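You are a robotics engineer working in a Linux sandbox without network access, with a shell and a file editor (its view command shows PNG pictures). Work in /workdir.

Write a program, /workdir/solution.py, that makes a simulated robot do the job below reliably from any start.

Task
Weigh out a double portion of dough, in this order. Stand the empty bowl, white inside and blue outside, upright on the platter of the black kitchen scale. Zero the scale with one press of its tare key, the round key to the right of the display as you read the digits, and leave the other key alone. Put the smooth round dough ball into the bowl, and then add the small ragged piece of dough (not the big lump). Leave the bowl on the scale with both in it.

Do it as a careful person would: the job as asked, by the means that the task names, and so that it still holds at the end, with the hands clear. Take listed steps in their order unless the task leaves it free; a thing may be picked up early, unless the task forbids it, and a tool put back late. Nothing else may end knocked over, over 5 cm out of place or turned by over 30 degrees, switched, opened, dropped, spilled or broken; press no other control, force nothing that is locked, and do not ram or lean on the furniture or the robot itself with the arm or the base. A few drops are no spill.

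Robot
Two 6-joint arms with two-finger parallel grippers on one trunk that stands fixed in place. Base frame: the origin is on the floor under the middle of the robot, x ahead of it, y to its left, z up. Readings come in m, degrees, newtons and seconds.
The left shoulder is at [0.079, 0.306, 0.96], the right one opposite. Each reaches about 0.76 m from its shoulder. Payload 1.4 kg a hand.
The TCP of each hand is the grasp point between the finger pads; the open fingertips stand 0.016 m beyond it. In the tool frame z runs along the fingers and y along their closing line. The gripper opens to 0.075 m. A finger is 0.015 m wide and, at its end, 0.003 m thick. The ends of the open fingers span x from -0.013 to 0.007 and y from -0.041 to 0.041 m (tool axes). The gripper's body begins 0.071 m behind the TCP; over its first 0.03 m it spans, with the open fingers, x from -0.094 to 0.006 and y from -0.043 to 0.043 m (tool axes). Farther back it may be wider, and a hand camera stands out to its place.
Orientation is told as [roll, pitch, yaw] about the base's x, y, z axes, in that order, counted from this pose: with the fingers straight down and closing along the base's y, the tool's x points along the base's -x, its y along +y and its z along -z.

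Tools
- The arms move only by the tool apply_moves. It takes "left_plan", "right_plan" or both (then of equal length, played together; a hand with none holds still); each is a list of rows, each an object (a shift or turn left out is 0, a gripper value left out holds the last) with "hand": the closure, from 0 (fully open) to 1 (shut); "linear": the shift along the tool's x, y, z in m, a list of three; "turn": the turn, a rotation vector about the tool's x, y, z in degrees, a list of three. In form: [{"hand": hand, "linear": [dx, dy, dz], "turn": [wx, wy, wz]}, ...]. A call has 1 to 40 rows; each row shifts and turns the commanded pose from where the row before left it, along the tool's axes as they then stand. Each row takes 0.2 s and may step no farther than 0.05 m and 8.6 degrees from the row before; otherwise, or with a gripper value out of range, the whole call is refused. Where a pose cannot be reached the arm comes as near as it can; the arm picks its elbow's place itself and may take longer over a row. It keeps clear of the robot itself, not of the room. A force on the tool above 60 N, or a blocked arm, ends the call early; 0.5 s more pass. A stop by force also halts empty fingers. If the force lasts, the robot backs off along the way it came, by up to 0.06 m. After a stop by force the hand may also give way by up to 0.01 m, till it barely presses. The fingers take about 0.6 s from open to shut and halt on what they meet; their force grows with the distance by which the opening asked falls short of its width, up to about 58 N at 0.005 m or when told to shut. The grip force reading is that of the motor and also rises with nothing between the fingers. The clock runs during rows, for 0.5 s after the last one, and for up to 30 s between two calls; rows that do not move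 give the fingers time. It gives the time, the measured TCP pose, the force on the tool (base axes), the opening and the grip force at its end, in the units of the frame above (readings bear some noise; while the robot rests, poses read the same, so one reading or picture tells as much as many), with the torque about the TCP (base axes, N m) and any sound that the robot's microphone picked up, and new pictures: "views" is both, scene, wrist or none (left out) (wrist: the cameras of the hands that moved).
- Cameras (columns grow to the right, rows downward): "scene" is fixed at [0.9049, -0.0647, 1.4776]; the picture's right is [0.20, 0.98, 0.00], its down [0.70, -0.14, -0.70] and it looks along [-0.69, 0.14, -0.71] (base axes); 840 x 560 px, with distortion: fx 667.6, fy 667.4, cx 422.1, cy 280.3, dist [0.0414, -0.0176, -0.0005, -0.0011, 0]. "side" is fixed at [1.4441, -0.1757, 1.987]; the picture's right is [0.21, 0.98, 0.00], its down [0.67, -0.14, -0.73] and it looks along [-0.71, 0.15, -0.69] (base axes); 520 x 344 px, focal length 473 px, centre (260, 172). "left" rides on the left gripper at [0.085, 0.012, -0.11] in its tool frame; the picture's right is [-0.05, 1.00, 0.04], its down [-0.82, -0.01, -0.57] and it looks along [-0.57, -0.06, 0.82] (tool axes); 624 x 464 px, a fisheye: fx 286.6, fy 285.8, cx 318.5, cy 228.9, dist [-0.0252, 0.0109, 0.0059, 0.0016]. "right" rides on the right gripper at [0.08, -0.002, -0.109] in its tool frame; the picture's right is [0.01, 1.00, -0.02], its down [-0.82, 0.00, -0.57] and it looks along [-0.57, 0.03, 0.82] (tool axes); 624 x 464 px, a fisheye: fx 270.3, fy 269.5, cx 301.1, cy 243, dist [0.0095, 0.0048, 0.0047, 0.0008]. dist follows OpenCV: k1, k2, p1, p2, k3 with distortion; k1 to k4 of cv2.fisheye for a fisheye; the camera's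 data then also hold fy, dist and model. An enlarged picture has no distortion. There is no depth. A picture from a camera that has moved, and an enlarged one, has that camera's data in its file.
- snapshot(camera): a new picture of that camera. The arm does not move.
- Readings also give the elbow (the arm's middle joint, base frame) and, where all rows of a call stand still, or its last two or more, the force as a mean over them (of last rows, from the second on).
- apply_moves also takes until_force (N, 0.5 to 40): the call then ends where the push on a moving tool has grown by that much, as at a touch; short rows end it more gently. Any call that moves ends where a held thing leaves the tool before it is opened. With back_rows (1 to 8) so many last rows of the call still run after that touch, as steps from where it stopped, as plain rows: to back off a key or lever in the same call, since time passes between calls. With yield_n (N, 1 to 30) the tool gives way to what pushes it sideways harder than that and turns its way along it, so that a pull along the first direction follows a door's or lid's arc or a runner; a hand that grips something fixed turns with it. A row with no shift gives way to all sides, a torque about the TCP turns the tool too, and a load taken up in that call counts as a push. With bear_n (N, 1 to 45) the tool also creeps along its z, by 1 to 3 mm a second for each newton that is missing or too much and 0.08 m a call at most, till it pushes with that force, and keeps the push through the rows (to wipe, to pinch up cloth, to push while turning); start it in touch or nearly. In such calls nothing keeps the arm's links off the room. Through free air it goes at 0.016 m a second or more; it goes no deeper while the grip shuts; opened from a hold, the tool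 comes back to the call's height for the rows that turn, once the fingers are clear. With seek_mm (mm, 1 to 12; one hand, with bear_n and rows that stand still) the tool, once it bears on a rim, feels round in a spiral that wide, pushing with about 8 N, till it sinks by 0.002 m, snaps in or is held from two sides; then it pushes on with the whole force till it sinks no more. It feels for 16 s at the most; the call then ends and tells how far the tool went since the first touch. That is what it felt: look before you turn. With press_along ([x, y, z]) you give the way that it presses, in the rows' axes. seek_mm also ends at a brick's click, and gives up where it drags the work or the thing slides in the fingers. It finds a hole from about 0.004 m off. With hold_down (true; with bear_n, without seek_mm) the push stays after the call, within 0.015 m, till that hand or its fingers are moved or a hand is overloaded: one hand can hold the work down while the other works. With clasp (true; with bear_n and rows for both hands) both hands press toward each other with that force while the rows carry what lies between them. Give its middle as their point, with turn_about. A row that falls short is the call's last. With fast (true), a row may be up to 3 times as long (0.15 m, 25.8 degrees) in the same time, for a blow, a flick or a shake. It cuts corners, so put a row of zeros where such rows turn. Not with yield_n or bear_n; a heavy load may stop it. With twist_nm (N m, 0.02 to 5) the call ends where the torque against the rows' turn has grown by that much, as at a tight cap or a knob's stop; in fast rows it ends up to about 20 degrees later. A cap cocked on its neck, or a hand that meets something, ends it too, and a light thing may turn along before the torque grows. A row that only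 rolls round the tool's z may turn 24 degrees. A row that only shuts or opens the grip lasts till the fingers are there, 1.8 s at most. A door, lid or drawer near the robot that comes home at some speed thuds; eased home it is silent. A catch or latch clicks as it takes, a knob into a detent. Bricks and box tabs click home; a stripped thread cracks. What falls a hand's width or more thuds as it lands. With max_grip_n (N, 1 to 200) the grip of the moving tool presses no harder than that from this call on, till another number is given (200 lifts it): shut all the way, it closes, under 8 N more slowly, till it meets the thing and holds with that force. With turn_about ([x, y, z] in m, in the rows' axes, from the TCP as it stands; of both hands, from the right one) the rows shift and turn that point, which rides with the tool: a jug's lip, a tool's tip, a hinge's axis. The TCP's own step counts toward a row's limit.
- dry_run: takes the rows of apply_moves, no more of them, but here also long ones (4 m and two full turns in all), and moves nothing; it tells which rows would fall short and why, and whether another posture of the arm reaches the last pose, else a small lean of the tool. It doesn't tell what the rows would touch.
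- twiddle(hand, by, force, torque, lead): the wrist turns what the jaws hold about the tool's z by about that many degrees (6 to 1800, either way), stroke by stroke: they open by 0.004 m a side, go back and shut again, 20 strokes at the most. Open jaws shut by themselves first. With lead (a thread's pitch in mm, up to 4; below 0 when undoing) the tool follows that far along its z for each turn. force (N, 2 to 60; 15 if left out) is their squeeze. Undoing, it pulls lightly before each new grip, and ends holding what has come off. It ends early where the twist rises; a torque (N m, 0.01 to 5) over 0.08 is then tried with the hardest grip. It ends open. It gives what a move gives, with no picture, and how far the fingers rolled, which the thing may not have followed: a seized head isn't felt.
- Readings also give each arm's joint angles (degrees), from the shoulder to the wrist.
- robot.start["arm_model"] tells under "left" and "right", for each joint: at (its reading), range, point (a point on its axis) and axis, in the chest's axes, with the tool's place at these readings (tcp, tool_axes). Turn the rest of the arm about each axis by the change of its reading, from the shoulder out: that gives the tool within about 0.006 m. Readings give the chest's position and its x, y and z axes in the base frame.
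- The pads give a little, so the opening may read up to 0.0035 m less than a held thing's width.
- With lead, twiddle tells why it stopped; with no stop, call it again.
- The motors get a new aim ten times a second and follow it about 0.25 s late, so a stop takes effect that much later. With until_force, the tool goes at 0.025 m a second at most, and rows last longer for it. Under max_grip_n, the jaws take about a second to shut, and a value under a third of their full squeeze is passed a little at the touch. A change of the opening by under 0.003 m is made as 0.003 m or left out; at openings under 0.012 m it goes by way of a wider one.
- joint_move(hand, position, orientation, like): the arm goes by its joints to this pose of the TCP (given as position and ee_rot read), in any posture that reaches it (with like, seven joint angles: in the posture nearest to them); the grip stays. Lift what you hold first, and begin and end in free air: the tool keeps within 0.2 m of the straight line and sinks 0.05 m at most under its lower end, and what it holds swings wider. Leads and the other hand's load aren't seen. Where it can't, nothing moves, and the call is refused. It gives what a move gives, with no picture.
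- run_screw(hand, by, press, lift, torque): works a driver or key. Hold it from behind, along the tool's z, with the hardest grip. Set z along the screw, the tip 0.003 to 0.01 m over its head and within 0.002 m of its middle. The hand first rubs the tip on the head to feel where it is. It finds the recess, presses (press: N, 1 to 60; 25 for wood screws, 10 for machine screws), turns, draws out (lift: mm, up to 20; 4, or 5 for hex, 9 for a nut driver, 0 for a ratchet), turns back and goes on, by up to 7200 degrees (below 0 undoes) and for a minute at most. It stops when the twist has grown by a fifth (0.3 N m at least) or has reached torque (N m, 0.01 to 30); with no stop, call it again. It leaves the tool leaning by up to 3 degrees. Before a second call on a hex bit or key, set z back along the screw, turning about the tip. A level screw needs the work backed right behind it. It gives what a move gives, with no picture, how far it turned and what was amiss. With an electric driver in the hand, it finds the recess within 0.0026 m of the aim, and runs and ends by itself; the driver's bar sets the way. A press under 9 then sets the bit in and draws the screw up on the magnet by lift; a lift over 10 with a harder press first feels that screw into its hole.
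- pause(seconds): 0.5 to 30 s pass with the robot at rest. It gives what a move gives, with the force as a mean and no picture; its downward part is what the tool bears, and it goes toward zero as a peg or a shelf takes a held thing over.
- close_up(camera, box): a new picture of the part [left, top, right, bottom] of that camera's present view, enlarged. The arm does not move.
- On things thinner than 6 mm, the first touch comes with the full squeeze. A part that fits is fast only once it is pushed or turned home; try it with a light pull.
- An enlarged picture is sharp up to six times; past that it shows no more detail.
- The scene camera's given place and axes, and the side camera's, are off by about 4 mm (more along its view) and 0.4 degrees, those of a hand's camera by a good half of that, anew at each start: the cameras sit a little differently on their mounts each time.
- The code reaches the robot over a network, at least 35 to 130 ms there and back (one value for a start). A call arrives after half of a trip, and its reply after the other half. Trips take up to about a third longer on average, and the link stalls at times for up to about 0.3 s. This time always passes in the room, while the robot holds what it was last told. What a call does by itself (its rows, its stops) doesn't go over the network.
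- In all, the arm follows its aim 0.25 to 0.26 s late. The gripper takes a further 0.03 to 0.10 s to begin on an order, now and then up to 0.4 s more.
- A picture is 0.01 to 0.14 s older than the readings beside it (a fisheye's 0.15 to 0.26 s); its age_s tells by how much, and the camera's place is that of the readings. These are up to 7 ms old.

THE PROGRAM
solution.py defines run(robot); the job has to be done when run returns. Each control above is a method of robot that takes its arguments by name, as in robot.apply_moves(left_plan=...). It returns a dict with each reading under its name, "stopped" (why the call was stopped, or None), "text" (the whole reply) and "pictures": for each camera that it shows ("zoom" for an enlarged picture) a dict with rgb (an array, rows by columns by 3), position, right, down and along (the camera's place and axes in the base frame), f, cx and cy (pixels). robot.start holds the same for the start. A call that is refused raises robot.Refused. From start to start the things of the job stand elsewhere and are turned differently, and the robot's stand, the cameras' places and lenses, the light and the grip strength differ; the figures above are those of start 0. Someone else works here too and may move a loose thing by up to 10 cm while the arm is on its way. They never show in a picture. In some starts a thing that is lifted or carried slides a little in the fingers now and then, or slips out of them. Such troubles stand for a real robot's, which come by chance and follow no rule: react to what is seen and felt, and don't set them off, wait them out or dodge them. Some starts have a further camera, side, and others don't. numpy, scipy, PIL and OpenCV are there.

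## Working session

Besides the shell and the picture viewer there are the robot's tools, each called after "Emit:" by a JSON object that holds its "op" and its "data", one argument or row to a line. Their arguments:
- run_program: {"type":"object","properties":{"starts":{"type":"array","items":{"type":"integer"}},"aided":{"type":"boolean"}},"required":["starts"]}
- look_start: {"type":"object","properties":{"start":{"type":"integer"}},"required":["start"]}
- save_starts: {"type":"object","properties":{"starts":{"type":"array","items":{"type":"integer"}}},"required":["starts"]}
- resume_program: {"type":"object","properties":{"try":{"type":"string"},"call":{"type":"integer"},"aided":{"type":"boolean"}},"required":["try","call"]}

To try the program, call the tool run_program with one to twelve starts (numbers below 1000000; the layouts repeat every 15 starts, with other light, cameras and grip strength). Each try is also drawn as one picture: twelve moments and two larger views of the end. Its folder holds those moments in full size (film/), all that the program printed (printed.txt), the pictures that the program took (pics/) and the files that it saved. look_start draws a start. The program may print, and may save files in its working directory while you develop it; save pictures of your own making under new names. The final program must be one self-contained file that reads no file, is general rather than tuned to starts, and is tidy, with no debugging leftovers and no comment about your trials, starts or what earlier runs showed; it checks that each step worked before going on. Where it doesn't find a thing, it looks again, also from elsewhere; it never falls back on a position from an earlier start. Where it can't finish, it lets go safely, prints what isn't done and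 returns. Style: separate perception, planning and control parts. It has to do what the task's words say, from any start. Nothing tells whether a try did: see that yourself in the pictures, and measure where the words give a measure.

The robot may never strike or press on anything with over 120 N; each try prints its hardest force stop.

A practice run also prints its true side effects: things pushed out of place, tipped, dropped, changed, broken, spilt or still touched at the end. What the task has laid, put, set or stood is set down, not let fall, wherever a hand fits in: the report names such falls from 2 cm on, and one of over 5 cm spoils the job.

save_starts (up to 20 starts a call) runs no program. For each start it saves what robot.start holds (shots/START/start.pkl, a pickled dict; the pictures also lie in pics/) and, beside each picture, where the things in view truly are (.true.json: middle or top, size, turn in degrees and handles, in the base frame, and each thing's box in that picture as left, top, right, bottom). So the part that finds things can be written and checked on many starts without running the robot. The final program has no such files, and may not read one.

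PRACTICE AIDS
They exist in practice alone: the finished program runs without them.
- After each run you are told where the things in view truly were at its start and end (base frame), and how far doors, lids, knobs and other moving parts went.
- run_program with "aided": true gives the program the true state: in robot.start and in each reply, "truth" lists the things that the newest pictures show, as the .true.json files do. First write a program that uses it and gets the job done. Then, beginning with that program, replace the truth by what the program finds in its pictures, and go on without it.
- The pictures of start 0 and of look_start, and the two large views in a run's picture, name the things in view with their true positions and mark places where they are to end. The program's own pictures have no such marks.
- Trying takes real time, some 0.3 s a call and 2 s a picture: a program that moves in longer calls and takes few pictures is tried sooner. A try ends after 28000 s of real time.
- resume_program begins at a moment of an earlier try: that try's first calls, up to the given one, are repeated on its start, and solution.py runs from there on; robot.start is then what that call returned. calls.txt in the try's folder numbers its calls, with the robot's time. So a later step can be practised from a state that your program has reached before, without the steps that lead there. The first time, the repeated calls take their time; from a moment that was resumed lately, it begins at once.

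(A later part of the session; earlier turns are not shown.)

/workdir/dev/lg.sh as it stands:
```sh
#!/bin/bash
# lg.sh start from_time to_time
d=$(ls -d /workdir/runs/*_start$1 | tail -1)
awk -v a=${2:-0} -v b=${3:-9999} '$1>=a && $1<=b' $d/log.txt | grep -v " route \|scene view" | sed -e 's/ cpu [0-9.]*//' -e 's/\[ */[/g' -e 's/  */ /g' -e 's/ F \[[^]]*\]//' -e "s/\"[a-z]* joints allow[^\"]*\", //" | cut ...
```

```bash
cd /workdir/dev/parts; cat 70_job.py
```

```text
def place_of(thing):
    return thing.rim if isinstance(thing, Bowl) else thing.display if isinstance(thing, Scale) else thing.middle


def surroundings(middle, radius):
    return circle_points(middle, UP, radius, 4)[0]


class Job:
    """The steps of the task."""

    def __init__(self, robot):
        self.robot = robot
        self.arms = self.left, self.right = Arm(robot, "left"), Arm(robot, "right")
        self.table = Table(View(robot.start["pictures"]["scene"]))
        self.room = Room(TABLE_GUESS)
        self.handled = set()  # the things that the fingers have been at
        self.clicked = self.troubled = False
        self.reading, self.contents = None, []  # the display and the bowl's inside after the last finished step

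    def planner(self, arm):
        other = self.right if arm is self.left else self.left
        p, R = other.pose
        return Planner(arm.model, arm.camera, self.room, p + R @ [-0.02, 0, TIP_Z], arm.gap,
                       arm.load and arm.load.shape)

    def go(self, arm, q, within=0.005):
        arm.travel(self.planner(arm), q, within)

    def carry(self, arm, q, within=0.005):
        """Goes on in spite of reported slips: the cameras tell later what has become of the load."""
        for _ in range(4):
            with contextlib.suppress(Slipped):
                return self.go(arm, q, within)
        raise Trouble("the load keeps slipping")

    def go_home(self, arm):
        if np.abs(arm.q - arm.home).max() > 0.15:
            self.go(arm, arm.home, 0.02)

    # Finding things

    def scene_view(self):
        return self.table.adopt(self.robot.snapshot(camera="scene")["pictures"]["scene"])

    def views_of(self, arm, targets, distance, count):
        """Yields views of the targets, each from another place."""
        tried = []
        for _ in range(count):
            try:
                tried.append(self.planner(arm).lookout(targets, arm.q, distance, tried))
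            except NoRoom:
                return
            self.go(arm, tried[-1], 0.01)
            yield arm.look(self.table)[0]

    def find(self, kind, view, near=None, reach=0.14):
        room = self.room
        if near is None:
            near, reach = np.r_[WORK_MIDDLE, room.table_z], 0.62
        if kind == "bowl":
            on_scale = room.scale and find_bowl(view, room.scale.platter[2], room.scale.platter, 0.07)
            return on_scale or find_bowl(view, room.table_z, near, reach)
        if room.bowl:
            view = view.without(bowl_shape(room.bowl)[:, :3])
        if kind == "scale":
            return (room.scale and confirm_scale(view, room.scale)) or find_scale(view, room.table_z, near, reach)
        if room.scale:
            view = view.without(room.scale.shape)
        known, other = (room.ball, room.piece) if kind == "ball" else (room.piece, room.ball)
        for dough in find_portions(view, room.table_z, near, reach):
            at_known, at_other = (portion and norm(dough.middle - portion.middle) < 0.018 for portion in (known, other))
            if kind == "ball":
                fits = dough.score > 1 or (dough.length < 0.04 and (at_known or kind in self.handled))
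            else:
                fits = dough.kind == kind or (kind in self.handled and not at_known)
            if fits and not at_other:
                return dough
        return None

    def search(self, kind):
        """Looks for a thing with the scene camera, then with the hands' cameras from several places."""
        known = getattr(self.room, kind)
        hint = known or (kind in DOUGH_GAPS and (self.room.piece or self.room.scale))
        spots = [(place_of(known)[:2], 0.22, 3)] if known else []
        spots += [(spot, 0.28, 1) for spot in search_spots(place_of(hint)[:2] if hint else WORK_MIDDLE)]
        views = (self.views_of(self.left if y > -0.1 else self.right,
                               surroundings([x, y, self.room.table_z + 0.015], 0.03), distance, count)
                 for (x, y), distance, count in spots)
        for view in itertools.chain([self.scene_view()], itertools.chain.from_iterable(views)):
            found = self.find(kind, view)
            if found:
                return setattr(self.room, kind, found)
        raise NotFound(f"the {kind} wasn't found")

    def sight(self, kind, view):
        """Takes in where a known thing is now; gives how far it has moved, or None if it isn't seen."""
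        before = place_of(getattr(self.room, kind))
        found = self.find(kind, view, before)
        if not found:
            return None
        setattr(self.room, kind, found)
        return norm(place_of(found) - before)

    def look_over(self, arm, kind):
        """Sights a thing from above with the hand's camera."""
        radius = 0.03 if kind in DOUGH_GAPS else 0.06
        for view in self.views_of(arm, surroundings(place_of(getattr(self.room, kind)), radius), 0.2, 3):
            if self.sight(kind, view) is not None:
                return
        raise Trouble(f"the hand's camera doesn't see the {kind}")

    def close_in(self, arm, kind, plan, standoff):
        """Brings the hand near the planned posture, following the thing if it has moved; gives the posture."""
        q = plan(self.planner(arm))
        for _ in range(5):
            self.go(arm, self.planner(arm).step_out(q, standoff), 0.003)
            moved = self.sight(kind, arm.look(self.table)[0])
            if moved is None and kind in DOUGH_GAPS:  # so near, the beam or the hand's shadow may hide dough
                elsewhere = self.find(kind, self.scene_view(), getattr(self.room, kind).middle)
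                moved = norm(elsewhere.middle - getattr(self.room, kind).middle) if elsewhere else 0.0
                moved *= moved > 0.02
            if moved is None:
                raise Trouble(f"the {kind} isn't under the hand")
            if moved > 0.02:
                self.look_over(arm, kind)
            q = plan(self.planner(arm))
            if moved < 0.01 and np.abs(q - arm.q).max() < 0.45:
                return q
        raise Trouble(f"the hand didn't get near the {kind}")

    def survey(self):
        """Measures the table's height and finds the things."""
        arm = self.left
        for x, y in search_spots(WORK_MIDDLE):
            if arm.look(self.table, survey=True)[1]:
                break
            self.table.correct(-self.table.drift)
            self.go(arm, self.planner(arm).lookout([x, y, TABLE_GUESS], arm.home, 0.35))
        else:
            raise Trouble("the table's height wasn't found")
        self.room.table_z = self.table.z
        for kind in ("scale", "bowl", "ball", "piece"):
            setattr(self.room, kind, self.find(kind, self.table.scene))
        self.withdraw()

    def readings(self):
        """Sights the scale and its bowl from several places; yields the display's reading and the bowl's contents."""
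        room = self.room
        targets = np.r_[[room.scale.point(side, 0) for side in (-0.055, -0.02, 0.02, 0.055)],
                        surroundings(room.bowl.foot + 0.025 * UP, 0.03), surroundings(room.bowl.rim, 0.055)]
        for view in self.views_of(self.left, targets, 0.24, 3):
            self.sight("bowl", view)
            if None not in (self.sight("scale", view), self.sight("bowl", view)):
                self.check_bowl()
                reading = read_display(view, room.scale)
                if reading is not None:
                    yield reading, bowl_contents(view, room.bowl)

    # Letting go

    def release(self, arm):
        """Opens the fingers and draws them back."""
        arm.load = None
        arm.play([arm.q], [0.004])
        arm.set_gap(max(arm.gap + 0.014, 0.03))
        arm.shift(0.06 * unit(UP - arm.pose[1][:, 2]))

    def touch_down(self, arm, depth):
        """Lowers the hand till it or its load rests on something; gives whether it does."""
        for _ in range(4):
            with contextlib.suppress(Slipped):
                return arm.gap < 0.002 or any(pressed > 0.004 for pressed in arm.sink(depth, 0.003))
        return False

    def put_back(self, arm):
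        """Sets the hand's load down where it was taken or, if it doesn't get there, where it is."""
        p, R = arm.model.pose(arm.load.taken_at)
        with contextlib.suppress(Trouble):
            self.carry(arm, arm.model.joints(p + 0.004 * arm.load.weight * UP, R))
        with contextlib.suppress(Trouble):
            self.touch_down(arm, 0.2)
        arm.load = None
        arm.play([arm.q], [0.004])
        arm.set_gap(0.035)

    def withdraw(self):
        """Brings both hands home, empty."""
        for arm in self.arms:
            with contextlib.suppress(Trouble):
                if arm.load:
                    self.put_back(arm)
                self.go_home(arm)

    # The bowl

    def bowl_is_placed(self):
        bowl, slack = self.room.bowl, 0.018 if self.reading is None else 0.028
        return norm(bowl.foot - self.room.scale.platter) < slack and bowl.axis[2] > 0.99

    def check_bowl(self):
        if not self.bowl_is_placed():
            raise Trouble("the bowl doesn't stand in the middle of the platter")

    def bowl_arm(self):
        """The arm that is nearer to the bowl and the platter, unless only the other one can take the bowl."""
        room = self.room
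        for arm in sorted(self.arms, key=lambda arm: max(norm((place - arm.model.kinematics.base)[:2])
                                                         for place in (room.bowl.rim, room.scale.platter))):
            arm.set_gap(PINCH_GAP)
            with contextlib.suppress(NoRoom):
                self.planner(arm).rim_pinch(room.bowl, arm.q)
                return arm
        raise NoRoom("neither hand gets to the bowl")

    def take_bowl(self, arm):
        """Pinches the bowl's wall; gives the bowl in the tool frame."""
        room = self.room
        self.look_over(arm, "bowl")
        self.go(arm, self.close_in(arm, "bowl", lambda planner: planner.rim_pinch(room.bowl, arm.q), 0.06), 0.003)
        arm.set_gap(0.0, BOWL_GRIP_N)
        if arm.gap < 0.002:
            raise Trouble("the fingers missed the bowl's rim")
        p, R = arm.pose
        held = Bowl((room.bowl.rim - p) @ R, room.bowl.axis @ R, room.bowl.radius)
        arm.load, room.bowl = Load(bowl_shape(held), 3.0, arm.q), None
        return held

    def watch_bowl(self, arm, held):
        """Sees how the bowl hangs in the fingers; gives it in the tool frame, and the view past it."""
        view = arm.look(self.table)[0]
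        if arm.gap < 0.002:
            raise Trouble("the bowl slipped out of the fingers")
        p, R = arm.pose
        bowl = fit_held_rim(view, Bowl(p + R @ held.rim, R @ held.axis, held.radius), p)
        if bowl.score > 0.75:
            held = Bowl((bowl.rim - p) @ R, bowl.axis @ R, held.radius)
            arm.load.shape = bowl_shape(held)
        return held, view.without(p + arm.load.shape[:, :3] @ R.T)

    def carry_bowl(self, arm, held):
        """Brings the held bowl to just above the platter, allowing for slides and for a scale that has moved."""
        room = self.room
        with contextlib.suppress(Slipped):
            arm.shift(0.025 * UP)
        held, above = self.watch_bowl(arm, held)[0], False
        for _ in range(8):
            with contextlib.suppress(Slipped):
                foot = room.scale.platter + (0.008 if above else 0.032) * UP
                self.go(arm, self.planner(arm).bowl_set_down(held, foot, arm.q), 0.005 if above else 0.008)
                if above:
                    return held
            held, view = self.watch_bowl(arm, held)
            p, R = arm.pose
            if norm((p + R @ held.foot - room.scale.platter)[:2]) < 0.025:
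                if self.sight("scale", view) is None and self.sight("scale", self.scene_view().without(
                        p + arm.load.shape[:, :3] @ R.T)) is None:
                    break
            above = norm((p + R @ held.foot - room.scale.platter)[:2]) < 0.025
        raise Trouble("the scale isn't under the bowl")

    def move_bowl(self, arm):
        held = self.take_bowl(arm)
        try:
            held = self.carry_bowl(arm, held)
            if not self.touch_down(arm, 0.045):
                raise Trouble("the bowl didn't meet the platter")
        except Trouble:
            if arm.gap > 0.002:
                self.put_back(arm)
            raise
        finally:
            p, R = arm.pose
            self.room.bowl = Bowl(p + R @ held.rim, UP, held.radius)
            self.release(arm)
        self.sight("bowl", arm.look(self.table)[0])
        self.go_home(self.right)

    def set_bowl_right(self):
        """Finds bowl and scale afresh and, unless the bowl stands on the platter, puts it there."""
        self.search("bowl")
        self.search("scale")
        if not self.bowl_is_placed():
            self.move_bowl(self.bowl_arm())

    def place_bowl(self):
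        self.set_bowl_right()
        for self.reading, self.contents in self.readings():
            return
        raise Trouble("the bowl isn't seen on the scale")

    # The tare key

    def press_key(self):
        arm, room = self.left, self.room

        def plan(planner):
            self.check_bowl()
            return planner.key_press(room.scale.tare_key + 0.006 * UP, arm.q)

        arm.set_gap(0.0)
        self.go(arm, self.close_in(arm, "scale", plan, 0.02), 0.002)
        self.handled.add("key")
        for pressed in arm.sink(0.035, 0.002):
            if self.clicked or pressed > 0.02:
                break
            self.clicked = "click" in arm.reply["text"]
        arm.shift(0.015 * UP)

    def shows_zero(self):
        for reading, self.contents in self.readings():
            if shows_one_digit(reading):
                self.reading = reading
                return True
        return False

    def tare(self):
        """Presses the key; again only if it has neither clicked nor zeroed the display."""
        if not (self.clicked or ("key" in self.handled and self.shows_zero())):
            self.press_key()
        if not self.shows_zero():
            raise Trouble("the display doesn't show zero")

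    # The dough

    def pinch_dough(self, kind):
        """Closes the fingers on a portion; gives whether they hold more than its edge."""
        arm, room = self.left, self.room
        wide, narrow = DOUGH_GAPS[kind]
        self.go(arm, self.close_in(arm, kind, lambda planner: planner.dough_grasp(getattr(room, kind), arm.q), 0.03),
                0.002)
        p, R = arm.pose
        depth = depth_in_pads((getattr(room, kind).grip_point - p) @ R)
        if depth < -0.006:
            raise Trouble(f"the fingers don't get to the dough {kind}")
        self.handled.add(kind)
        if not arm.squeeze(narrow):
            arm.set_gap(wide)
            raise Trouble(f"the fingers missed the dough {kind}")
        return depth > 0.002

    def draw_out(self, kind):
        """Draws a portion that is held by its edge along the table into the open, and lets it go."""
        arm, dough, before = self.left, getattr(self.room, kind), self.left.pose[0]
        planner = self.planner(arm)
        planner.room = replace(self.room, **{kind: None})
        with contextlib.suppress(Slipped):
            arm.follow([planner.roomiest(arm.q, planner.shifted(arm.q, 0.03, rises=[4]))], [0.004])
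        dough.middle = dough.middle + (arm.pose[0] - before) * [1, 1, 0]
        arm.set_gap(DOUGH_GAPS[kind][0])

    def take_dough(self, kind):
        """Picks a portion up; gives the point on which it lay, in the tool frame."""
        arm, room = self.left, self.room
        arm.set_gap(DOUGH_GAPS[kind][0])
        for tries_left in reversed(range(3)):
            self.look_over(arm, kind)
            lookout = arm.q
            if self.pinch_dough(kind) or not tries_left:
                break
            self.draw_out(kind)
        dough, (p, R) = getattr(room, kind), arm.pose
        shape = dough_shape(dough)
        shape[:, :3] = (shape[:, :3] - p) @ R * [1, 0, 1]
        arm.load = Load(shape, 0.0, arm.q)
        setattr(room, kind, None)
        self.carry(arm, lookout, 0.01)
        view = arm.look(self.table)[0]
        view = view.without(circle_points(arm.pose[0] + arm.pose[1] @ shape[1, :3], view.R[:, 2], 0.032, 12)[0])
        setattr(room, kind, self.find(kind, view, dough.middle))
        if getattr(room, kind):
            arm.load = None
            raise Trouble(f"the dough {kind} stayed on the table")
        return (dough.foot - p) @ R * [1, 0, 1]

    def put_dough(self, kind, held):
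        arm, room = self.left, self.room

        def set_down():
            self.check_bowl()
            return self.planner(arm).dough_set_down(held, room.bowl.foot + BOWL_FLOOR * UP, arm.q)

        p, R = arm.model.pose(set_down())
        self.carry(arm, arm.model.joints(p + 0.07 * UP, R), 0.005)
        if self.sight("bowl", arm.look(self.table)[0]) is None and self.sight("bowl", self.scene_view()) is None:
            raise Trouble("the bowl isn't under the hand")
        self.carry(arm, set_down(), 0.003)
        p, R = arm.pose
        self.release(arm)
        if kind == "ball":
            room.ball = Dough(kind, p + R @ held + 0.01 * UP, 0.0, 0.03, 0.03)

    def was_added(self, kind):
        """Whether the display has changed, and the portion is seen in the bowl or nowhere else."""
        changed = []
        for reading, contents in self.readings():
            if reading_change(self.reading, reading) > 0.45:
                changed.append((reading, contents))
                if len(contents) > len(self.contents) + 120:
                    break
        else:
            if len(changed) < 2:
                return False
            self.withdraw()
            if self.find(kind, self.scene_view()):
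                return False
        self.reading, self.contents = changed[-1]
        if kind == "ball" and len(self.contents) > 120:
            self.room.ball = Dough(kind, np.median(self.contents, 0), 0.0, 0.03, 0.03)
        return True

    def add_dough(self, kind):
        if kind in self.handled and self.was_added(kind):
            return
        if self.troubled or not getattr(self.room, kind):
            self.search(kind)
        self.put_dough(kind, self.take_dough(kind))
        if not self.was_added(kind):
            raise Trouble(f"the dough {kind} isn't in the bowl")

    def persist(self, step):
        """Does a step; after trouble the hands withdraw and it begins anew with a fresh look."""
        self.troubled, patience = False, 7
        while True:
            try:
                if self.troubled and self.reading is not None:
                    self.set_bowl_right()
                return step()
            except (Trouble, self.robot.Refused) as trouble:
                print(f"Trouble: {trouble}.")
                self.withdraw()
                self.troubled = True
                patience -= 4 if isinstance(trouble, NotFound) else 3 if isinstance(trouble, NoRoom) else 1
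                if patience <= 0:
                    raise


def run(robot):
    job = Job(robot)
    steps = [("finding the things", job.survey),
             ("standing the bowl on the scale", job.place_bowl),
             ("zeroing the scale", job.tare),
             ("putting the dough ball into the bowl", lambda: job.add_dough("ball")),
             ("adding the ragged piece of dough", lambda: job.add_dough("piece"))]
    for done, (_, step) in enumerate(steps):
        try:
            job.persist(step)
        except (Trouble, robot.Refused):
            print("Not done: " + "; ".join(name for name, _ in steps[done:]) + ".")
            return
    job.withdraw()
    print("Done: the bowl stands on the zeroed scale with both portions of dough in it.")
```

Emit:
{"op": "run_program", "data": {
  "starts": [30,45,43,46,47,49,50,51,52,53,54,55],
  "aided": true
}}

```text
start 30: the program ran to its end; ended at 151 s after 118 calls; force stops 0; side effects: none; picture: runs/031_start30/film.png
truly, at the start (base frame, m): cereal bowl middle [0.435, -0.046, 0.754], turned 123.0 degrees; scale platter top [0.288, 0.179, 0.748], turned -136.0 degrees; tare key middle [0.183, 0.221, 0.741], slid to -0.0 (shut 0.0, open 0.002); dough ball middle [0.09, 0.335, 0.733]; torn dough piece middle [0.171, 0.392, 0.728]; power key middle [0.251, 0.286, 0.741], slid to -0.0 (shut 0.0, open 0.002); kitchen scale middle [0.268, 0.201, 0.734], turned -136.0 degrees; dough lump middle [0.356, 0.603, 0.746]; dough tray middle [0.382, 0.583, 0.729], turned 128.0 degrees
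truly, at the end (base frame, m): cereal bowl middle [0.292, 0.177, 0.782], turned -160.0 degrees; scale platter top [0.288, 0.179, 0.748], turned -136.0 degrees; tare key middle [0.183, 0.221, 0.741], slid to -0.0 (shut 0.0, open 0.002); dough ball middle [0.09, 0.335, 0.733]; torn dough piece middle [0.171, 0.392, 0.728]; power key middle [0.251, 0.286, 0.741], slid to -0.0 (shut 0.0, open 0.002); kitchen scale middle [0.268, 0.201, 0.734], turned -136.0 degrees; dough lump middle [0.356, 0.603, 0.746]; dough tray middle [0.382, 0.583, 0.729], turned 128.0 degrees
truly, parts that move: tare key slides from 0 (shut) to 2 (open) mm: -0 at the start, -0 to -0 on the way, -0 at the end; power key slides from 0 (shut) to 2 (open) mm: -0 at the start, -0 to -0 on the way, -0 at the end
Trouble: the scale isn't under the hand.
Trouble: the scale isn't under the hand.
Trouble: the scale isn't under the hand.
Trouble: the scale isn't under the hand.
Trouble: the scale isn't under the hand.
Trouble: the scale isn't under the hand.
Trouble: the scale isn't under the hand.
Not done: zeroing the scale; putting the dough ball into the bowl; adding the ragged piece of dough.

start 45: the program ran to its end; ended at 170 s after 124 calls; force stops 0; side effects: none; picture: runs/031_start45/film.png
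truly, at the start (base frame, m): cereal bowl middle [0.435, -0.046, 0.754], turned 123.0 degrees; scale platter top [0.288, 0.179, 0.748], turned -136.0 degrees; tare key middle [0.183, 0.221, 0.741], slid to -0.0 (shut 0.0, open 0.002); dough ball middle [0.09, 0.335, 0.733]; torn dough piece middle [0.171, 0.392, 0.728]; power key middle [0.251, 0.286, 0.741], slid to -0.0 (shut 0.0, open 0.002); dough lump middle [0.356, 0.603, 0.746]; dough tray middle [0.382, 0.583, 0.729], turned 128.0 degrees; kitchen scale middle [0.268, 0.201, 0.734], turned -136.0 degrees
truly, at the end (base frame, m): cereal bowl middle [0.287, 0.179, 0.782], turned -157.0 degrees; scale platter top [0.288, 0.179, 0.748], turned -136.0 degrees; torn dough piece middle [0.171, 0.392, 0.728]; kitchen scale middle [0.268, 0.201, 0.734], turned -136.0 degrees; dough lump middle [0.356, 0.603, 0.746]; dough tray middle [0.382, 0.583, 0.729], turned 128.0 degrees
truly, parts that move: tare key slides from 0 (shut) to 2 (open) mm: -0 at the start, -0 to -0 on the way, -0 at the end; power key slides from 0 (shut) to 2 (open) mm: -0 at the start, -0 to -0 on the way, -0 at the end
Trouble: the scale isn't under the hand.
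Trouble: the scale isn't under the hand.
Trouble: the scale isn't under the hand.
Trouble: the scale isn't under the hand.
Trouble: the scale isn't under the hand.
Trouble: the scale isn't under the hand.
Trouble: the scale isn't under the hand.
Not done: zeroing the scale; putting the dough ball into the bowl; adding the ragged piece of dough.

start 43: the program ran to its end; ended at 246 s after 189 calls; force stops 0; side effects: none; picture: runs/031_start43/film.png
truly, at the start (base frame, m): cereal bowl middle [0.571, -0.117, 0.744], turned -122.0 degrees; scale platter top [0.388, 0.102, 0.738], turned -131.0 degrees; tare key middle [0.279, 0.134, 0.731], slid to -0.0 (shut 0.0, open 0.002); dough ball middle [0.182, 0.246, 0.722]; torn dough piece middle [0.259, 0.309, 0.718]; power key middle [0.341, 0.205, 0.731], slid to -0.0 (shut 0.0, open 0.002); kitchen scale middle [0.365, 0.121, 0.724], turned -131.0 degrees; dough lump middle [0.429, 0.533, 0.736]; dough tray middle [0.455, 0.515, 0.718], turned 132.0 degrees
truly, at the end (base frame, m): cereal bowl middle [0.38, 0.099, 0.772], turned -107.0 degrees; scale platter top [0.388, 0.102, 0.738], turned -131.0 degrees; tare key middle [0.279, 0.134, 0.731], slid to -0.0 (shut 0.0, open 0.002); dough ball middle [0.398, 0.101, 0.759]; torn dough piece middle [0.359, 0.092, 0.755]; power key middle [0.341, 0.205, 0.731], slid to -0.0 (shut 0.0, open 0.002); dough lump middle [0.429, 0.533, 0.736]; dough tray middle [0.455, 0.515, 0.718], turned 132.0 degrees; kitchen scale middle [0.365, 0.121, 0.724], turned -131.0 degrees
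truly, parts that move: tare key slides from 0 (shut) to 2 (open) mm: -0 at the start, -0 to 1.5 on the way, -0 at the end; power key slides from 0 (shut) to 2 (open) mm: -0 at the start, -0 to -0 on the way, -0 at the end
Done: the bowl stands on the zeroed scale with both portions of dough in it.

start 46: the program ran to its end; ended at 204 s after 165 calls; force stops 0; side effects: none; picture: runs/031_start46/film.png
truly, at the start (base frame, m): cereal bowl middle [0.281, -0.326, 0.75], turned 104.0 degrees; scale platter top [0.293, -0.077, 0.744], turned 169.0 degrees; tare key middle [0.267, 0.034, 0.737], slid to -0.0 (shut 0.0, open 0.002); dough ball middle [0.279, 0.186, 0.729]; torn dough piece middle [0.377, 0.168, 0.724]; power key middle [0.359, 0.015, 0.737], slid to -0.0 (shut 0.0, open 0.002); kitchen scale middle [0.299, -0.047, 0.73], turned 169.0 degrees; ball tray middle [0.589, -0.326, 0.725], turned 84.0 degrees; dough lump middle [0.657, 0.182, 0.742]; dough tray middle [0.66, 0.15, 0.725], turned 82.0 degrees
truly, at the end (base frame, m): cereal bowl middle [0.286, -0.074, 0.778], turned 115.0 degrees; scale platter top [0.293, -0.077, 0.744], turned 169.0 degrees; tare key middle [0.267, 0.034, 0.737], slid to -0.0 (shut 0.0, open 0.002); dough ball middle [0.297, -0.085, 0.765]; torn dough piece middle [0.261, -0.076, 0.762]; ball tray middle [0.589, -0.326, 0.725], turned 84.0 degrees; kitchen scale middle [0.299, -0.047, 0.73], turned 169.0 degrees; power key middle [0.359, 0.015, 0.737], slid to -0.0 (shut 0.0, open 0.002)
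truly, parts that move: tare key slides from 0 (shut) to 2 (open) mm: -0 at the start, -0 to 1.5 on the way, -0 at the end; power key slides from 0 (shut) to 2 (open) mm: -0 at the start, -0 to -0 on the way, -0 at the end
Done: the bowl stands on the zeroed scale with both portions of dough in it.

start 47: the program ran to its end; ended at 198 s after 163 calls; force stops 0; side effects: none; picture: runs/031_start47/film.png
truly, at the start (base frame, m): cereal bowl middle [0.583, -0.106, 0.759], turned 115.0 degrees; scale platter top [0.384, 0.07, 0.753], turned -147.0 degrees; tare key middle [0.288, 0.13, 0.746], slid to -0.0 (shut 0.0, open 0.002); dough ball middle [0.169, 0.208, 0.737]; torn dough piece middle [0.242, 0.276, 0.733]; power key middle [0.366, 0.182, 0.746], slid to -0.0 (shut 0.0, open 0.002); kitchen scale middle [0.367, 0.095, 0.739], turned -147.0 degrees; dough lump middle [0.397, 0.51, 0.751]; dough tray middle [0.425, 0.494, 0.733], turned 136.0 degrees
truly, at the end (base frame, m): cereal bowl middle [0.386, 0.069, 0.787], turned 132.0 degrees; scale platter top [0.384, 0.07, 0.753], turned -147.0 degrees; tare key middle [0.288, 0.13, 0.746], slid to -0.0 (shut 0.0, open 0.002); dough ball middle [0.387, 0.06, 0.774]; torn dough piece middle [0.397, 0.09, 0.77]; dough lump middle [0.397, 0.51, 0.751]; dough tray middle [0.425, 0.494, 0.733], turned 136.0 degrees; power key middle [0.366, 0.182, 0.746], slid to -0.0 (shut 0.0, open 0.002); kitchen scale middle [0.367, 0.095, 0.739], turned -147.0 degrees
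truly, parts that move: tare key slides from 0 (shut) to 2 (open) mm: -0 at the start, -0 to 1.5 on the way, -0 at the end; power key slides from 0 (shut) to 2 (open) mm: -0 at the start, -0 to -0 on the way, -0 at the end
Done: the bowl stands on the zeroed scale with both portions of dough in it.

start 49: the program ran to its end; ended at 208 s after 168 calls; force stops 0; side effects: none; picture: runs/031_start49/film.png
truly, at the start (base frame, m): cereal bowl middle [0.565, -0.116, 0.746], turned 129.0 degrees; scale platter top [0.442, 0.05, 0.74], turned -139.0 degrees; tare key middle [0.338, 0.097, 0.733], slid to -0.0 (shut 0.0, open 0.002); dough ball middle [0.221, 0.201, 0.725]; torn dough piece middle [0.297, 0.266, 0.72]; power key middle [0.409, 0.159, 0.733], slid to -0.0 (shut 0.0, open 0.002); kitchen scale middle [0.422, 0.073, 0.726], turned -139.0 degrees; dough lump middle [0.459, 0.495, 0.738]; dough tray middle [0.487, 0.478, 0.72], turned 134.0 degrees
truly, at the end (base frame, m): cereal bowl middle [0.448, 0.049, 0.774], turned 144.0 degrees; scale platter top [0.443, 0.05, 0.74], turned -139.0 degrees; tare key middle [0.339, 0.097, 0.733], slid to -0.0 (shut 0.0, open 0.002); dough ball middle [0.446, 0.055, 0.758]; torn dough piece middle [0.452, 0.03, 0.758]; dough lump middle [0.459, 0.495, 0.738]; dough tray middle [0.487, 0.478, 0.72], turned 134.0 degrees; power key middle [0.41, 0.159, 0.733], slid to -0.0 (shut 0.0, open 0.002); kitchen scale middle [0.423, 0.073, 0.726], turned -139.0 degrees
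truly, parts that move: tare key slides from 0 (shut) to 2 (open) mm: -0 at the start, -0 to 1.1 on the way, -0 at the end; power key slides from 0 (shut) to 2 (open) mm: -0 at the start, -0 to -0 on the way, -0 at the end
Done: the bowl stands on the zeroed scale with both portions of dough in it.

start 50: the program ran to its end; ended at 206 s after 154 calls; force stops 0; side effects: none; picture: runs/031_start50/film.png
truly, at the start (base frame, m): cereal bowl middle [0.481, -0.076, 0.758], turned -134.0 degrees; scale platter top [0.375, 0.173, 0.751], turned -129.0 degrees; tare key middle [0.265, 0.201, 0.744], slid to -0.0 (shut 0.0, open 0.002); dough ball middle [0.176, 0.33, 0.736]; torn dough piece middle [0.258, 0.386, 0.731]; power key middle [0.324, 0.275, 0.744], slid to -0.0 (shut 0.0, open 0.002); kitchen scale middle [0.352, 0.192, 0.737], turned -129.0 degrees; dough lump middle [0.445, 0.595, 0.749]; dough tray middle [0.47, 0.575, 0.732], turned 127.0 degrees
truly, at the end (base frame, m): cereal bowl middle [0.375, 0.177, 0.785], turned -81.0 degrees; scale platter top [0.375, 0.174, 0.751], turned -129.0 degrees; tare key middle [0.265, 0.201, 0.744], slid to -0.0 (shut 0.0, open 0.002); dough ball middle [0.381, 0.168, 0.772]; torn dough piece middle [0.417, 0.296, 0.733]; power key middle [0.324, 0.275, 0.744], slid to -0.0 (shut 0.0, open 0.002); kitchen scale middle [0.352, 0.192, 0.737], turned -129.0 degrees; dough lump middle [0.445, 0.595, 0.749]; dough tray middle [0.47, 0.575, 0.732], turned 127.0 degrees
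truly, parts that move: tare key slides from 0 (shut) to 2 (open) mm: -0 at the start, -0 to 1.5 on the way, -0 at the end; power key slides from 0 (shut) to 2 (open) mm: -0 at the start, -0 to -0 on the way, -0 at the end
Done: the bowl stands on the zeroed scale with both portions of dough in it.

start 51: the program ran to its end; ended at 239 s after 172 calls; force stops 0; side effects: none; picture: runs/031_start51/film.png
truly, at the start (base frame, m): cereal bowl middle [0.522, -0.174, 0.752], turned 125.0 degrees; scale platter top [0.351, 0.112, 0.745], turned -130.0 degrees; tare key middle [0.242, 0.143, 0.739], slid to -0.0 (shut 0.0, open 0.002); dough ball middle [0.156, 0.272, 0.73]; torn dough piece middle [0.238, 0.328, 0.725]; power key middle [0.302, 0.215, 0.739], slid to -0.0 (shut 0.0, open 0.002); kitchen scale middle [0.328, 0.132, 0.732], turned -130.0 degrees; dough lump middle [0.425, 0.537, 0.744]; dough tray middle [0.45, 0.517, 0.726], turned 127.0 degrees
truly, at the end (base frame, m): cereal bowl middle [0.351, 0.109, 0.779], turned 145.0 degrees; scale platter top [0.351, 0.112, 0.745], turned -130.0 degrees; tare key middle [0.241, 0.143, 0.739], slid to -0.0 (shut 0.0, open 0.002); dough ball middle [0.351, 0.095, 0.766]; torn dough piece middle [0.363, 0.125, 0.762]; power key middle [0.302, 0.215, 0.739], slid to -0.0 (shut 0.0, open 0.002); dough lump middle [0.425, 0.537, 0.744]; dough tray middle [0.45, 0.517, 0.726], turned 127.0 degrees; kitchen scale middle [0.328, 0.132, 0.732], turned -130.0 degrees
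truly, parts that move: tare key slides from 0 (shut) to 2 (open) mm: -0 at the start, -0 to 1.5 on the way, -0 at the end; power key slides from 0 (shut) to 2 (open) mm: -0 at the start, -0 to -0 on the way, -0 at the end
Done: the bowl stands on the zeroed scale with both portions of dough in it.

start 52: the program ran to its end; ended at 261 s after 222 calls; force stops 0; side effects: none; picture: runs/031_start52/film.png
truly, at the start (base frame, m): cereal bowl middle [0.564, -0.14, 0.749], turned 152.0 degrees; scale platter top [0.387, 0.107, 0.743], turned -129.0 degrees; tare key middle [0.277, 0.135, 0.736], slid to -0.0 (shut 0.0, open 0.002); dough ball middle [0.172, 0.234, 0.728]; torn dough piece middle [0.243, 0.303, 0.723]; power key middle [0.337, 0.208, 0.736], slid to -0.0 (shut 0.0, open 0.002); kitchen scale middle [0.364, 0.126, 0.729], turned -129.0 degrees; dough lump middle [0.393, 0.54, 0.741]; dough tray middle [0.422, 0.524, 0.724], turned 137.0 degrees
truly, at the end (base frame, m): cereal bowl middle [0.387, 0.108, 0.777], turned -173.0 degrees; scale platter top [0.387, 0.107, 0.743], turned -129.0 degrees; tare key middle [0.277, 0.135, 0.736], slid to -0.0 (shut 0.0, open 0.002); dough ball middle [0.403, 0.093, 0.764]; torn dough piece middle [0.393, 0.129, 0.761]; dough lump middle [0.393, 0.54, 0.741]; power key middle [0.337, 0.208, 0.736], slid to -0.0 (shut 0.0, open 0.002); dough tray middle [0.422, 0.524, 0.724], turned 137.0 degrees; kitchen scale middle [0.364, 0.126, 0.729], turned -129.0 degrees
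truly, parts that move: tare key slides from 0 (shut) to 2 (open) mm: -0 at the start, -0 to 1.5 on the way, -0 at the end; power key slides from 0 (shut) to 2 (open) mm: -0 at the start, -0 to -0 on the way, -0 at the end
Done: the bowl stands on the zeroed scale with both portions of dough in it.

start 53: the program ran to its end; ended at 202 s after 145 calls; force stops 0; side effects: none; picture: runs/031_start53/film.png
truly, at the start (base frame, m): cereal bowl middle [0.548, -0.136, 0.756], turned 110.0 degrees; scale platter top [0.399, 0.109, 0.75], turned -146.0 degrees; tare key middle [0.303, 0.168, 0.743], slid to -0.0 (shut 0.0, open 0.002); dough ball middle [0.205, 0.264, 0.735]; torn dough piece middle [0.285, 0.323, 0.73]; power key middle [0.381, 0.221, 0.743], slid to -0.0 (shut 0.0, open 0.002); kitchen scale middle [0.383, 0.134, 0.736], turned -146.0 degrees; dough lump middle [0.465, 0.538, 0.748]; dough tray middle [0.491, 0.519, 0.73], turned 129.0 degrees
truly, at the end (base frame, m): cereal bowl middle [0.401, 0.111, 0.784], turned 147.0 degrees; scale platter top [0.399, 0.109, 0.75], turned -146.0 degrees; tare key middle [0.303, 0.168, 0.743], slid to -0.0 (shut 0.0, open 0.002); dough ball middle [0.405, 0.101, 0.77]; torn dough piece middle [0.417, 0.129, 0.767]; power key middle [0.381, 0.221, 0.743], slid to -0.0 (shut 0.0, open 0.002); dough lump middle [0.465, 0.538, 0.748]; dough tray middle [0.491, 0.519, 0.73], turned 129.0 degrees; kitchen scale middle [0.383, 0.134, 0.736], turned -146.0 degrees
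truly, parts that move: tare key slides from 0 (shut) to 2 (open) mm: -0 at the start, -0 to 1.5 on the way, -0 at the end; power key slides from 0 (shut) to 2 (open) mm: -0 at the start, -0 to -0 on the way, -0 at the end
Done: the bowl stands on the zeroed scale with both portions of dough in it.

start 54: the program ran to its end; ended at 193 s after 161 calls; force stops 0; side effects: none; picture: runs/031_start54/film.png
truly, at the start (base frame, m): cereal bowl middle [0.262, -0.304, 0.744], turned 97.0 degrees; scale platter top [0.339, -0.098, 0.738], turned -171.0 degrees; tare key middle [0.277, -0.002, 0.731], slid to -0.0 (shut 0.0, open 0.002); dough ball middle [0.279, 0.142, 0.723]; torn dough piece middle [0.378, 0.139, 0.718]; power key middle [0.37, 0.012, 0.731], slid to -0.0 (shut 0.0, open 0.002); kitchen scale middle [0.334, -0.068, 0.724], turned -171.0 degrees
truly, at the end (base frame, m): cereal bowl middle [0.331, -0.107, 0.772], turned 105.0 degrees; scale platter top [0.339, -0.098, 0.738], turned -171.0 degrees; tare key middle [0.277, -0.002, 0.731], slid to -0.0 (shut 0.0, open 0.002); dough ball middle [0.345, -0.101, 0.759]; torn dough piece middle [0.311, -0.12, 0.755]; kitchen scale middle [0.334, -0.068, 0.724], turned -171.0 degrees; ball tray middle [0.661, -0.318, 0.718], turned 93.0 degrees; power key middle [0.37, 0.012, 0.731], slid to -0.0 (shut 0.0, open 0.002)
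truly, parts that move: tare key slides from 0 (shut) to 2 (open) mm: -0 at the start, -0 to 1.5 on the way, -0 at the end; power key slides from 0 (shut) to 2 (open) mm: -0 at the start, -0 to -0 on the way, -0 at the end
Done: the bowl stands on the zeroed scale with both portions of dough in it.

start 55: the program ran to its end; ended at 203 s after 157 calls; force stops 0; side effects: none; picture: runs/031_start55/film.png
truly, at the start (base frame, m): cereal bowl middle [0.358, -0.356, 0.75], turned -165.0 degrees; scale platter top [0.332, -0.094, 0.744], turned 175.0 degrees; tare key middle [0.294, 0.014, 0.737], slid to -0.0 (shut 0.0, open 0.002); dough ball middle [0.264, 0.154, 0.728]; torn dough piece middle [0.363, 0.156, 0.724]; power key middle [0.388, 0.005, 0.737], slid to -0.0 (shut 0.0, open 0.002); kitchen scale middle [0.334, -0.064, 0.73], turned 175.0 degrees; ball tray middle [0.669, -0.286, 0.724], turned 96.0 degrees
truly, at the end (base frame, m): cereal bowl middle [0.332, -0.099, 0.778], turned -138.0 degrees; scale platter top [0.331, -0.094, 0.744], turned 175.0 degrees; tare key middle [0.294, 0.013, 0.737], slid to -0.0 (shut 0.0, open 0.002); dough ball middle [0.342, -0.101, 0.765]; torn dough piece middle [0.307, -0.105, 0.761]; kitchen scale middle [0.334, -0.064, 0.73], turned 175.0 degrees; dough lump middle [0.635, 0.225, 0.742]; ball tray middle [0.669, -0.286, 0.724], turned 96.0 degrees; power key middle [0.388, 0.005, 0.737], slid to -0.0 (shut 0.0, open 0.002)
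truly, parts that move: tare key slides from 0 (shut) to 2 (open) mm: -0 at the start, -0 to 1.5 on the way, -0 at the end; power key slides from 0 (shut) to 2 (open) mm: -0 at the start, -0 to -0 on the way, -0 at the end
Done: the bowl stands on the zeroed scale with both portions of dough in it.
```

```bash
cd /workdir/dev; ./lg.sh 50 140 220; cat debug.py
```

```text
141.4 #112 arrived [0.8 -2. -0.1] gap 0.0357 0.1
142.2 #113 look 13 left ok area 0.076 jump [1.1 0.1 -0.5] tcp [327.3 153.7 159.7]
142.2 #113 find bowl hand [373.8 171.7 822.2] err [0.8 -1.3 37.2] score 1.00
142.2 #113 find scale hand [265.6 200.3 748.2] err [0.6 -0.7 4.2] score 1.81
142.2 #113 find bowl hand [373.8 171.8 822.2] err [0.8 -1.2 37.2] score 1.00
142.2 #113 contents 784 [377.4 165.4 777.7]
142.2 #113 reading_change 0.93
142.2 #113 == add_dough piece
142.2 #113 == take_dough piece
144.1 #114 grip 0.0498 0.1
144.1 #114 == look_over piece
144.1 #114 plan look [8 28 113 49 -3 24] ypr [-17 11 0] clear [74 111 134 61 69 51 129 76 212 119 97]
149.1 #116 arrived [0.4 -1.3 0.6] gap 0.0498 0.0
149.8 #117 look 14 left ok area 0.063 jump [-0. -0.4 0.2] tcp [319. 361.5 91.3]
149.8 #117 find piece hand [257.2 386.2 735.2] err [-0.8 0.2 4.2] score 0.78
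149.8 #117 == pinch_dough piece
149.8 #117 plan take the dough piece [14 34 127 32 -6 27] ypr [-15 15 0] clear [4 30 100 30 39 74 136 11 50 44 122]
153.5 #119 arrived [-2.7 -0.6 -0.6] gap 0.0498 0.0
154.3 #120 look 15 left ok area 0.050 jump [0.9 -1.6 -0.5] tcp [258.6 382.5 49.2]
154.3 #120 find piece hand [257.4 385.9 735.2] err [-0.6 -0.1 4.2] score 0.71
154.3 #120 plan take the dough piece [14 36 125 35 -6 24] ypr [-11 16 0] clear [3 34 99 30 42 79 140 11 57 42 128]
158.8 #124 arrived [-0.5 0.7 -0.7] gap 0.0498 0.0
158.8 #124 depth 7.4 [-0.4 -0.6 7.2]
159.8 #125 grip 0.0288 0.4
161.3 #126 grip 0.0261 0.0
162.7 #127 grip 0.0234 0.3
164.2 #128 grip 0.0207 0.8
165.7 #129 grip 0.0156 1.1
167.0 #130 grip 0.0153 0.1
168.8 #132 truth moved torn dough piece [0.306, 0.363, 0.788] None
168.8 #132 arrived [-3.3 -0.3 0.6] gap 0.0153 0.1
169.6 #133 look 16 left ok area 0.061 jump [-0.8 2.1 -0.1] tcp [315.6 361.7 91.5]
169.6 #133 find piece hand NONE
169.6 #133 == put_dough piece
169.6 #133 plan set the dough down [-16 34 107 40 1 -20] ypr [4 0 0] clear [40 109 159 18 71 0 4 208 105 122]
176.4 #135 truth moved torn dough piece [0.417, 0.296, 0.733] None
176.4 #135 arrived [0.6 0.2 0.4] gap 0.0153 0.1
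177.2 #136 look 17 left ok area 0.076 jump [-1. 0.7 0.3] tcp [372.2 195.1 134.2]
177.2 #136 find bowl hand [373.4 171.7 822.2] err [0.4 -1.3 37.2] score 0.95
177.2 #136 plan set the dough down [-14 32 111 39 2 -40] ypr [26 1 0] clear [40 108 178 18 71 0 5 208 104 124]
182.6 #138 arrived [-1.1 0.9 -0.5] gap 0.0153 0.2
182.6 #138 == release
184.6 #141 truth moved cereal bowl [0.375, 0.177, 0.785] 0
184.6 #141 truth moved dough ball [0.381, 0.167, 0.772] None
184.6 #141 grip 0.0303 0.0
187.1 #143 == readings
187.1 #143 plan look [-4 24 98 65 9 -48] ypr [44 9 0] clear [152 188 196 130 125 54 96 361 200 56]
190.3 #145 arrived [-0.3 0.8 -0.6] gap 0.0303 0.0
191.0 #146 look 18 left ok area 0.112 jump [1.3 -0.6 -0.6] tcp [366.5 224.6 167.7]
191.0 #146 find bowl hand [375.5 176.3 822.2] err [0.5 -0.7 37.2] score 1.00
191.0 #146 find scale hand [265.6 200.3 748.2] err [0.6 -0.7 4.2] score 1.81
191.0 #146 find bowl hand [375.5 176.3 822.2] err [0.5 -0.7 37.2] score 1.00
191.0 #146 contents 901 [379.1 167.7 777.7]
191.0 #146 reading_change 0.91
191.0 #146 plan look [21 29 92 69 36 -76] ypr [98 35 0] clear [198 230 266 180 186 110 182 445 206 46]
196.0 #148 arrived [1.3 -0.3 -0.5] gap 0.0303 0.0
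196.8 #149 look 19 left ok area 0.099 jump [-0.1 0.5 -1.4] tcp [433.8 297.8 212.5]
196.8 #149 find bowl hand [375.7 177.3 822.2] err [0.7 0.3 37.2] score 1.00
196.8 #149 find scale hand [265.6 201.1 748.2] err [0.6 0.1 4.2] score 1.81
196.8 #149 find bowl hand [375.7 177.3 822.2] err [0.7 0.3 37.2] score 1.00
196.8 #149 contents 840 [382.7 169.6 777.7]
196.8 #149 reading_change 0.91
196.8 #149 plan look [26 36 110 63 14 -24] ypr [52 31 0] clear [79 98 125 67 74 96 170 183 95 62]
201.0 #151 arrived [0.5 -0.2 4.3] gap 0.0303 0.0
201.8 #152 look 20 left ok area 0.102 jump [1.7 -1.8 0.9] tcp [282. 343.6 100.1]
201.8 #152 find bowl hand [376.7 175.1 822.2] err [1.7 -1.9 37.2] score 1.00
201.8 #152 find scale hand [266. 200.3 748.2] err [1. -0.7 4.2] score 1.81
201.8 #152 find bowl hand [376.7 175.1 822.2] err [1.7 -1.9 37.2] score 1.00
201.8 #152 contents 998 [378.9 170.1 777.7]
201.8 #152 reading_change 0.89
201.8 #152 == withdraw
205.7 #154 arrived [0.6 -0.6 -1. ] gap 0.0303 0.1
205.7 #154 PRINT Done: the bowl stands on the zeroed scale with both portions of dough in it.


# ---- development only
import pickle, time, traceback
np.set_printoptions(suppress=True, linewidth=200, precision=4)
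_LOG = open('log.txt', 'w'); _V = []; _T = {}; _ST = {'t': 0, 'n': 0}
def _log(*a):
    _LOG.write('%5.1f #%d ' % (_ST['t'], _ST['n']) + ' '.join(str(x) for x in a) + '\n'); _LOG.flush()
_print = print
def print(*a):
    _log('PRINT', *a); _print(*a)
class _Spy:
    def __init__(s, r):
        s.r = r; s.start = r.start; s.Refused = r.Refused; s.note(r.start)
    def note(s, rep):
        _ST['t'] = rep.get('time_s', _ST['t'])
        for t in rep.get('truth') or []:
            o = _T.get(t['name']); _T[t['name']] = t
            if o and 'centre' in t and norm(np.subtract(t['centre'], o['centre'])) > .0025: _log('   truth moved', t['name'], t['centre'], t.get('tilt'))
            if t['name'].endswith('key') and abs(t['now']) > 1e-4: _log('   key', t['name'], t['now'])
    def __getattr__(s, k):
        def f(**kw):
            rep = getattr(s.r, k)(**kw); _ST['n'] += 1; s.note(rep)
            extra = [l for l in rep['text'].split('\n') if not l.startswith(('left_', 'right_', 'chest', 'time_s'))]
            if k in ('apply_moves', 'joint_move') and (rep['stopped'] or any(w in ' '.join(extra) for w in ('short', 'sound', 'thud', 'click'))): _log('   TEXT', extra)
            if k == 'dry_run' and 'short' in rep['text']: _log('   DRY', rep['text'][:200])
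            return rep
        return f
def _wrap(c, n, after):
    g = getattr(c, n)
    def f(*a, **k):
        t = time.process_time(); r = g(*a, **k); after(r, time.process_time() - t, *a, **k); return r
    setattr(c, n, f)
def _mm(v): return (np.asarray(v) * 1e3).round(1)
_wrap(Table, 'register', lambda r, t, s, v, span, *a, **k: _ST.update(area=r[0]))
def _lk(r, t, s, *a, **k):
    v = copy.copy(r[0]); v.rgb = cv2.imencode('.png', v.rgb.astype(np.uint8))[1]; v.free = cv2.imencode('.png', v.free)[1]
    _V.append(dict(view=v.__dict__, truth=copy.deepcopy(_T), pose=s.pose, q=s.q, offsets=s.model.offsets, cam=(s.camera.p, s.camera.R), gap=s.gap, z=a[0].z, t=_ST['t'], step=_ST.get('step'), room={k: getattr(x, '__dict__', x) for k, x in _ST['job'].room.__dict__.items()}))
    _log('look', len(_V) - 1, s.name, 'ok' if r[1] else 'NOT REGISTERED', 'area %.3f' % _ST['area'], 'jump', _mm(s.pose[0] - r[0].pivot), 'tcp', _mm(s.pose[0] - [0, 0, a[0].z]), 'cpu %.1f' % t)
_wrap(Arm, 'look', _lk)
_N = dict(bowl='cereal bowl', scale='tare key', ball='dough ball', piece='torn dough piece')
def _fd(r, t, s, kind, view, *a, **k):
    p = None if r is None else r.tare_key if kind == 'scale' else place_of(r)
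    _log('find', kind, 'hand' if view.fisheye else 'scene', 'NONE' if r is None else '%s err %s score %.2f' % (_mm(p), _mm(p - _T[_N[kind]]['centre']) if _N[kind] in _T else '', r.score), 'cpu %.1f' % t)
_wrap(Job, 'find', _fd)
_wrap(Job, '__init__', lambda r, t, s, *a: _ST.update(job=s))
_wrap(Planner, 'best', lambda r, t, s, *a: _log('plan', a[-1], np.degrees(r).round().astype(int), 'ypr', Rotation.from_matrix(s.model.pose(r)[1] @ FINGERS_DOWN).as_euler('ZYX', degrees=True).round().astype(int), 'clear', _mm(s.clearances(r)).round().astype(int), 'cpu %.1f' % t))
_wrap(Planner, 'route', lambda r, t, s, *a: _log('route', len(r), 'cpu %.1f' % t))
_wrap(Arm, 'travel', lambda r, t, s, pl, q, *a, **k: _log('arrived', _mm(s.pose[0] - s.model.pose(q)[0]), 'F', s.reply[s.name + '_force'], 'gap', s.gap, s.grip))
_wrap(Arm, 'set_gap', lambda r, t, s, *a, **k: _log('grip', s.gap, s.reply[s.name + '_grip_force']))
_F = []; _G = []
_wrap(Arm, 'send', lambda r, t, s, rows, **k: _G.append((s.name, _ST['t'], s.gap, s.grip, bool(s.load), any('hand' in x for x in rows), min([norm(s.pose[0] - _T[n]['centre']) for n in ('dough ball', 'torn dough piece') if n in _T] + [9]))))
_wrap(Arm, 'play', lambda r, t, s, *a: _F.append((s.name, _ST['t'], s.aim.copy(), s.q.copy(), s.gap)))
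def _fo(r, t, s, path, *a):
    if _ST.get('step') == 'draw_out':
        p, R = s.pose; _log('  at tip', _mm(p + R @ [-.005, 0, TIP_Z] - [0, 0, _ST['job'].table.z]), 'miss', _mm(p - s.model.pose(path[-1])[0]), 'F', s.reply[s.name + '_force'], 'ball', _T.get('dough ball', {}).get('centre'))
_wrap(Arm, 'follow', _fo)
_sink = Arm.sink
def _s(s, *a, **k):
    for x in _sink(s, *a, **k):
        _log('sink', _mm(x), _mm(s.pose[0]), s.reply[s.name + '_force']); yield x
Arm.sink = _s
def _wf(n, after):
    g = globals()[n]
    def f(*a, **k):
        r = g(*a, **k); after(r, *a, **k); return r
    globals()[n] = f
_wf('fit_held_rim', lambda f, v, b, *a: _log('held', _mm(b.rim), b.axis.round(3), f and (_mm(f.rim - b.rim).tolist(), f.axis.round(3).tolist(), round(float(f.score), 2))))
_wf('depth_in_pads', lambda r, p: np.ndim(p) == 1 and _log('depth', _mm(r), _mm(p)))
_wf('reading_change', lambda r, *a: _log('reading_change %.2f' % r))
_wf('shows_one_digit', lambda r, *a: _log('one_digit', r))
_wf('bowl_contents', lambda r, *a: _log('contents', len(r), len(r) and _mm(r.mean(0))))
_wrap(Job, 'scene_view', lambda r, t, s: _log('scene view'))
for _n in ('place_bowl', 'tare', 'add_dough', 'withdraw', 'put_back', 'release', 'readings', 'search', 'take_dough', 'put_dough', 'press_key', 'draw_out', 'pinch_dough', 'look_over'):
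    def _pre(n=_n, g=getattr(Job, _n)):
        def f(s, *a, **k):
            _ST['step'] = n; _log('==', n, *[x for x in a if isinstance(x, str)]); return g(s, *a, **k)
        setattr(Job, n, f)
    _pre()
_run = run
def run(robot):
    try: _run(_Spy(robot))
    except Exception as e: print('EXC', repr(e)); _log(traceback.format_exc())
    pickle.dump(_G, open('grip.pkl', 'wb')); pickle.dump(_F, open('joints.pkl', 'wb')); pickle.dump(_V, open('views.pkl', 'wb'))
```

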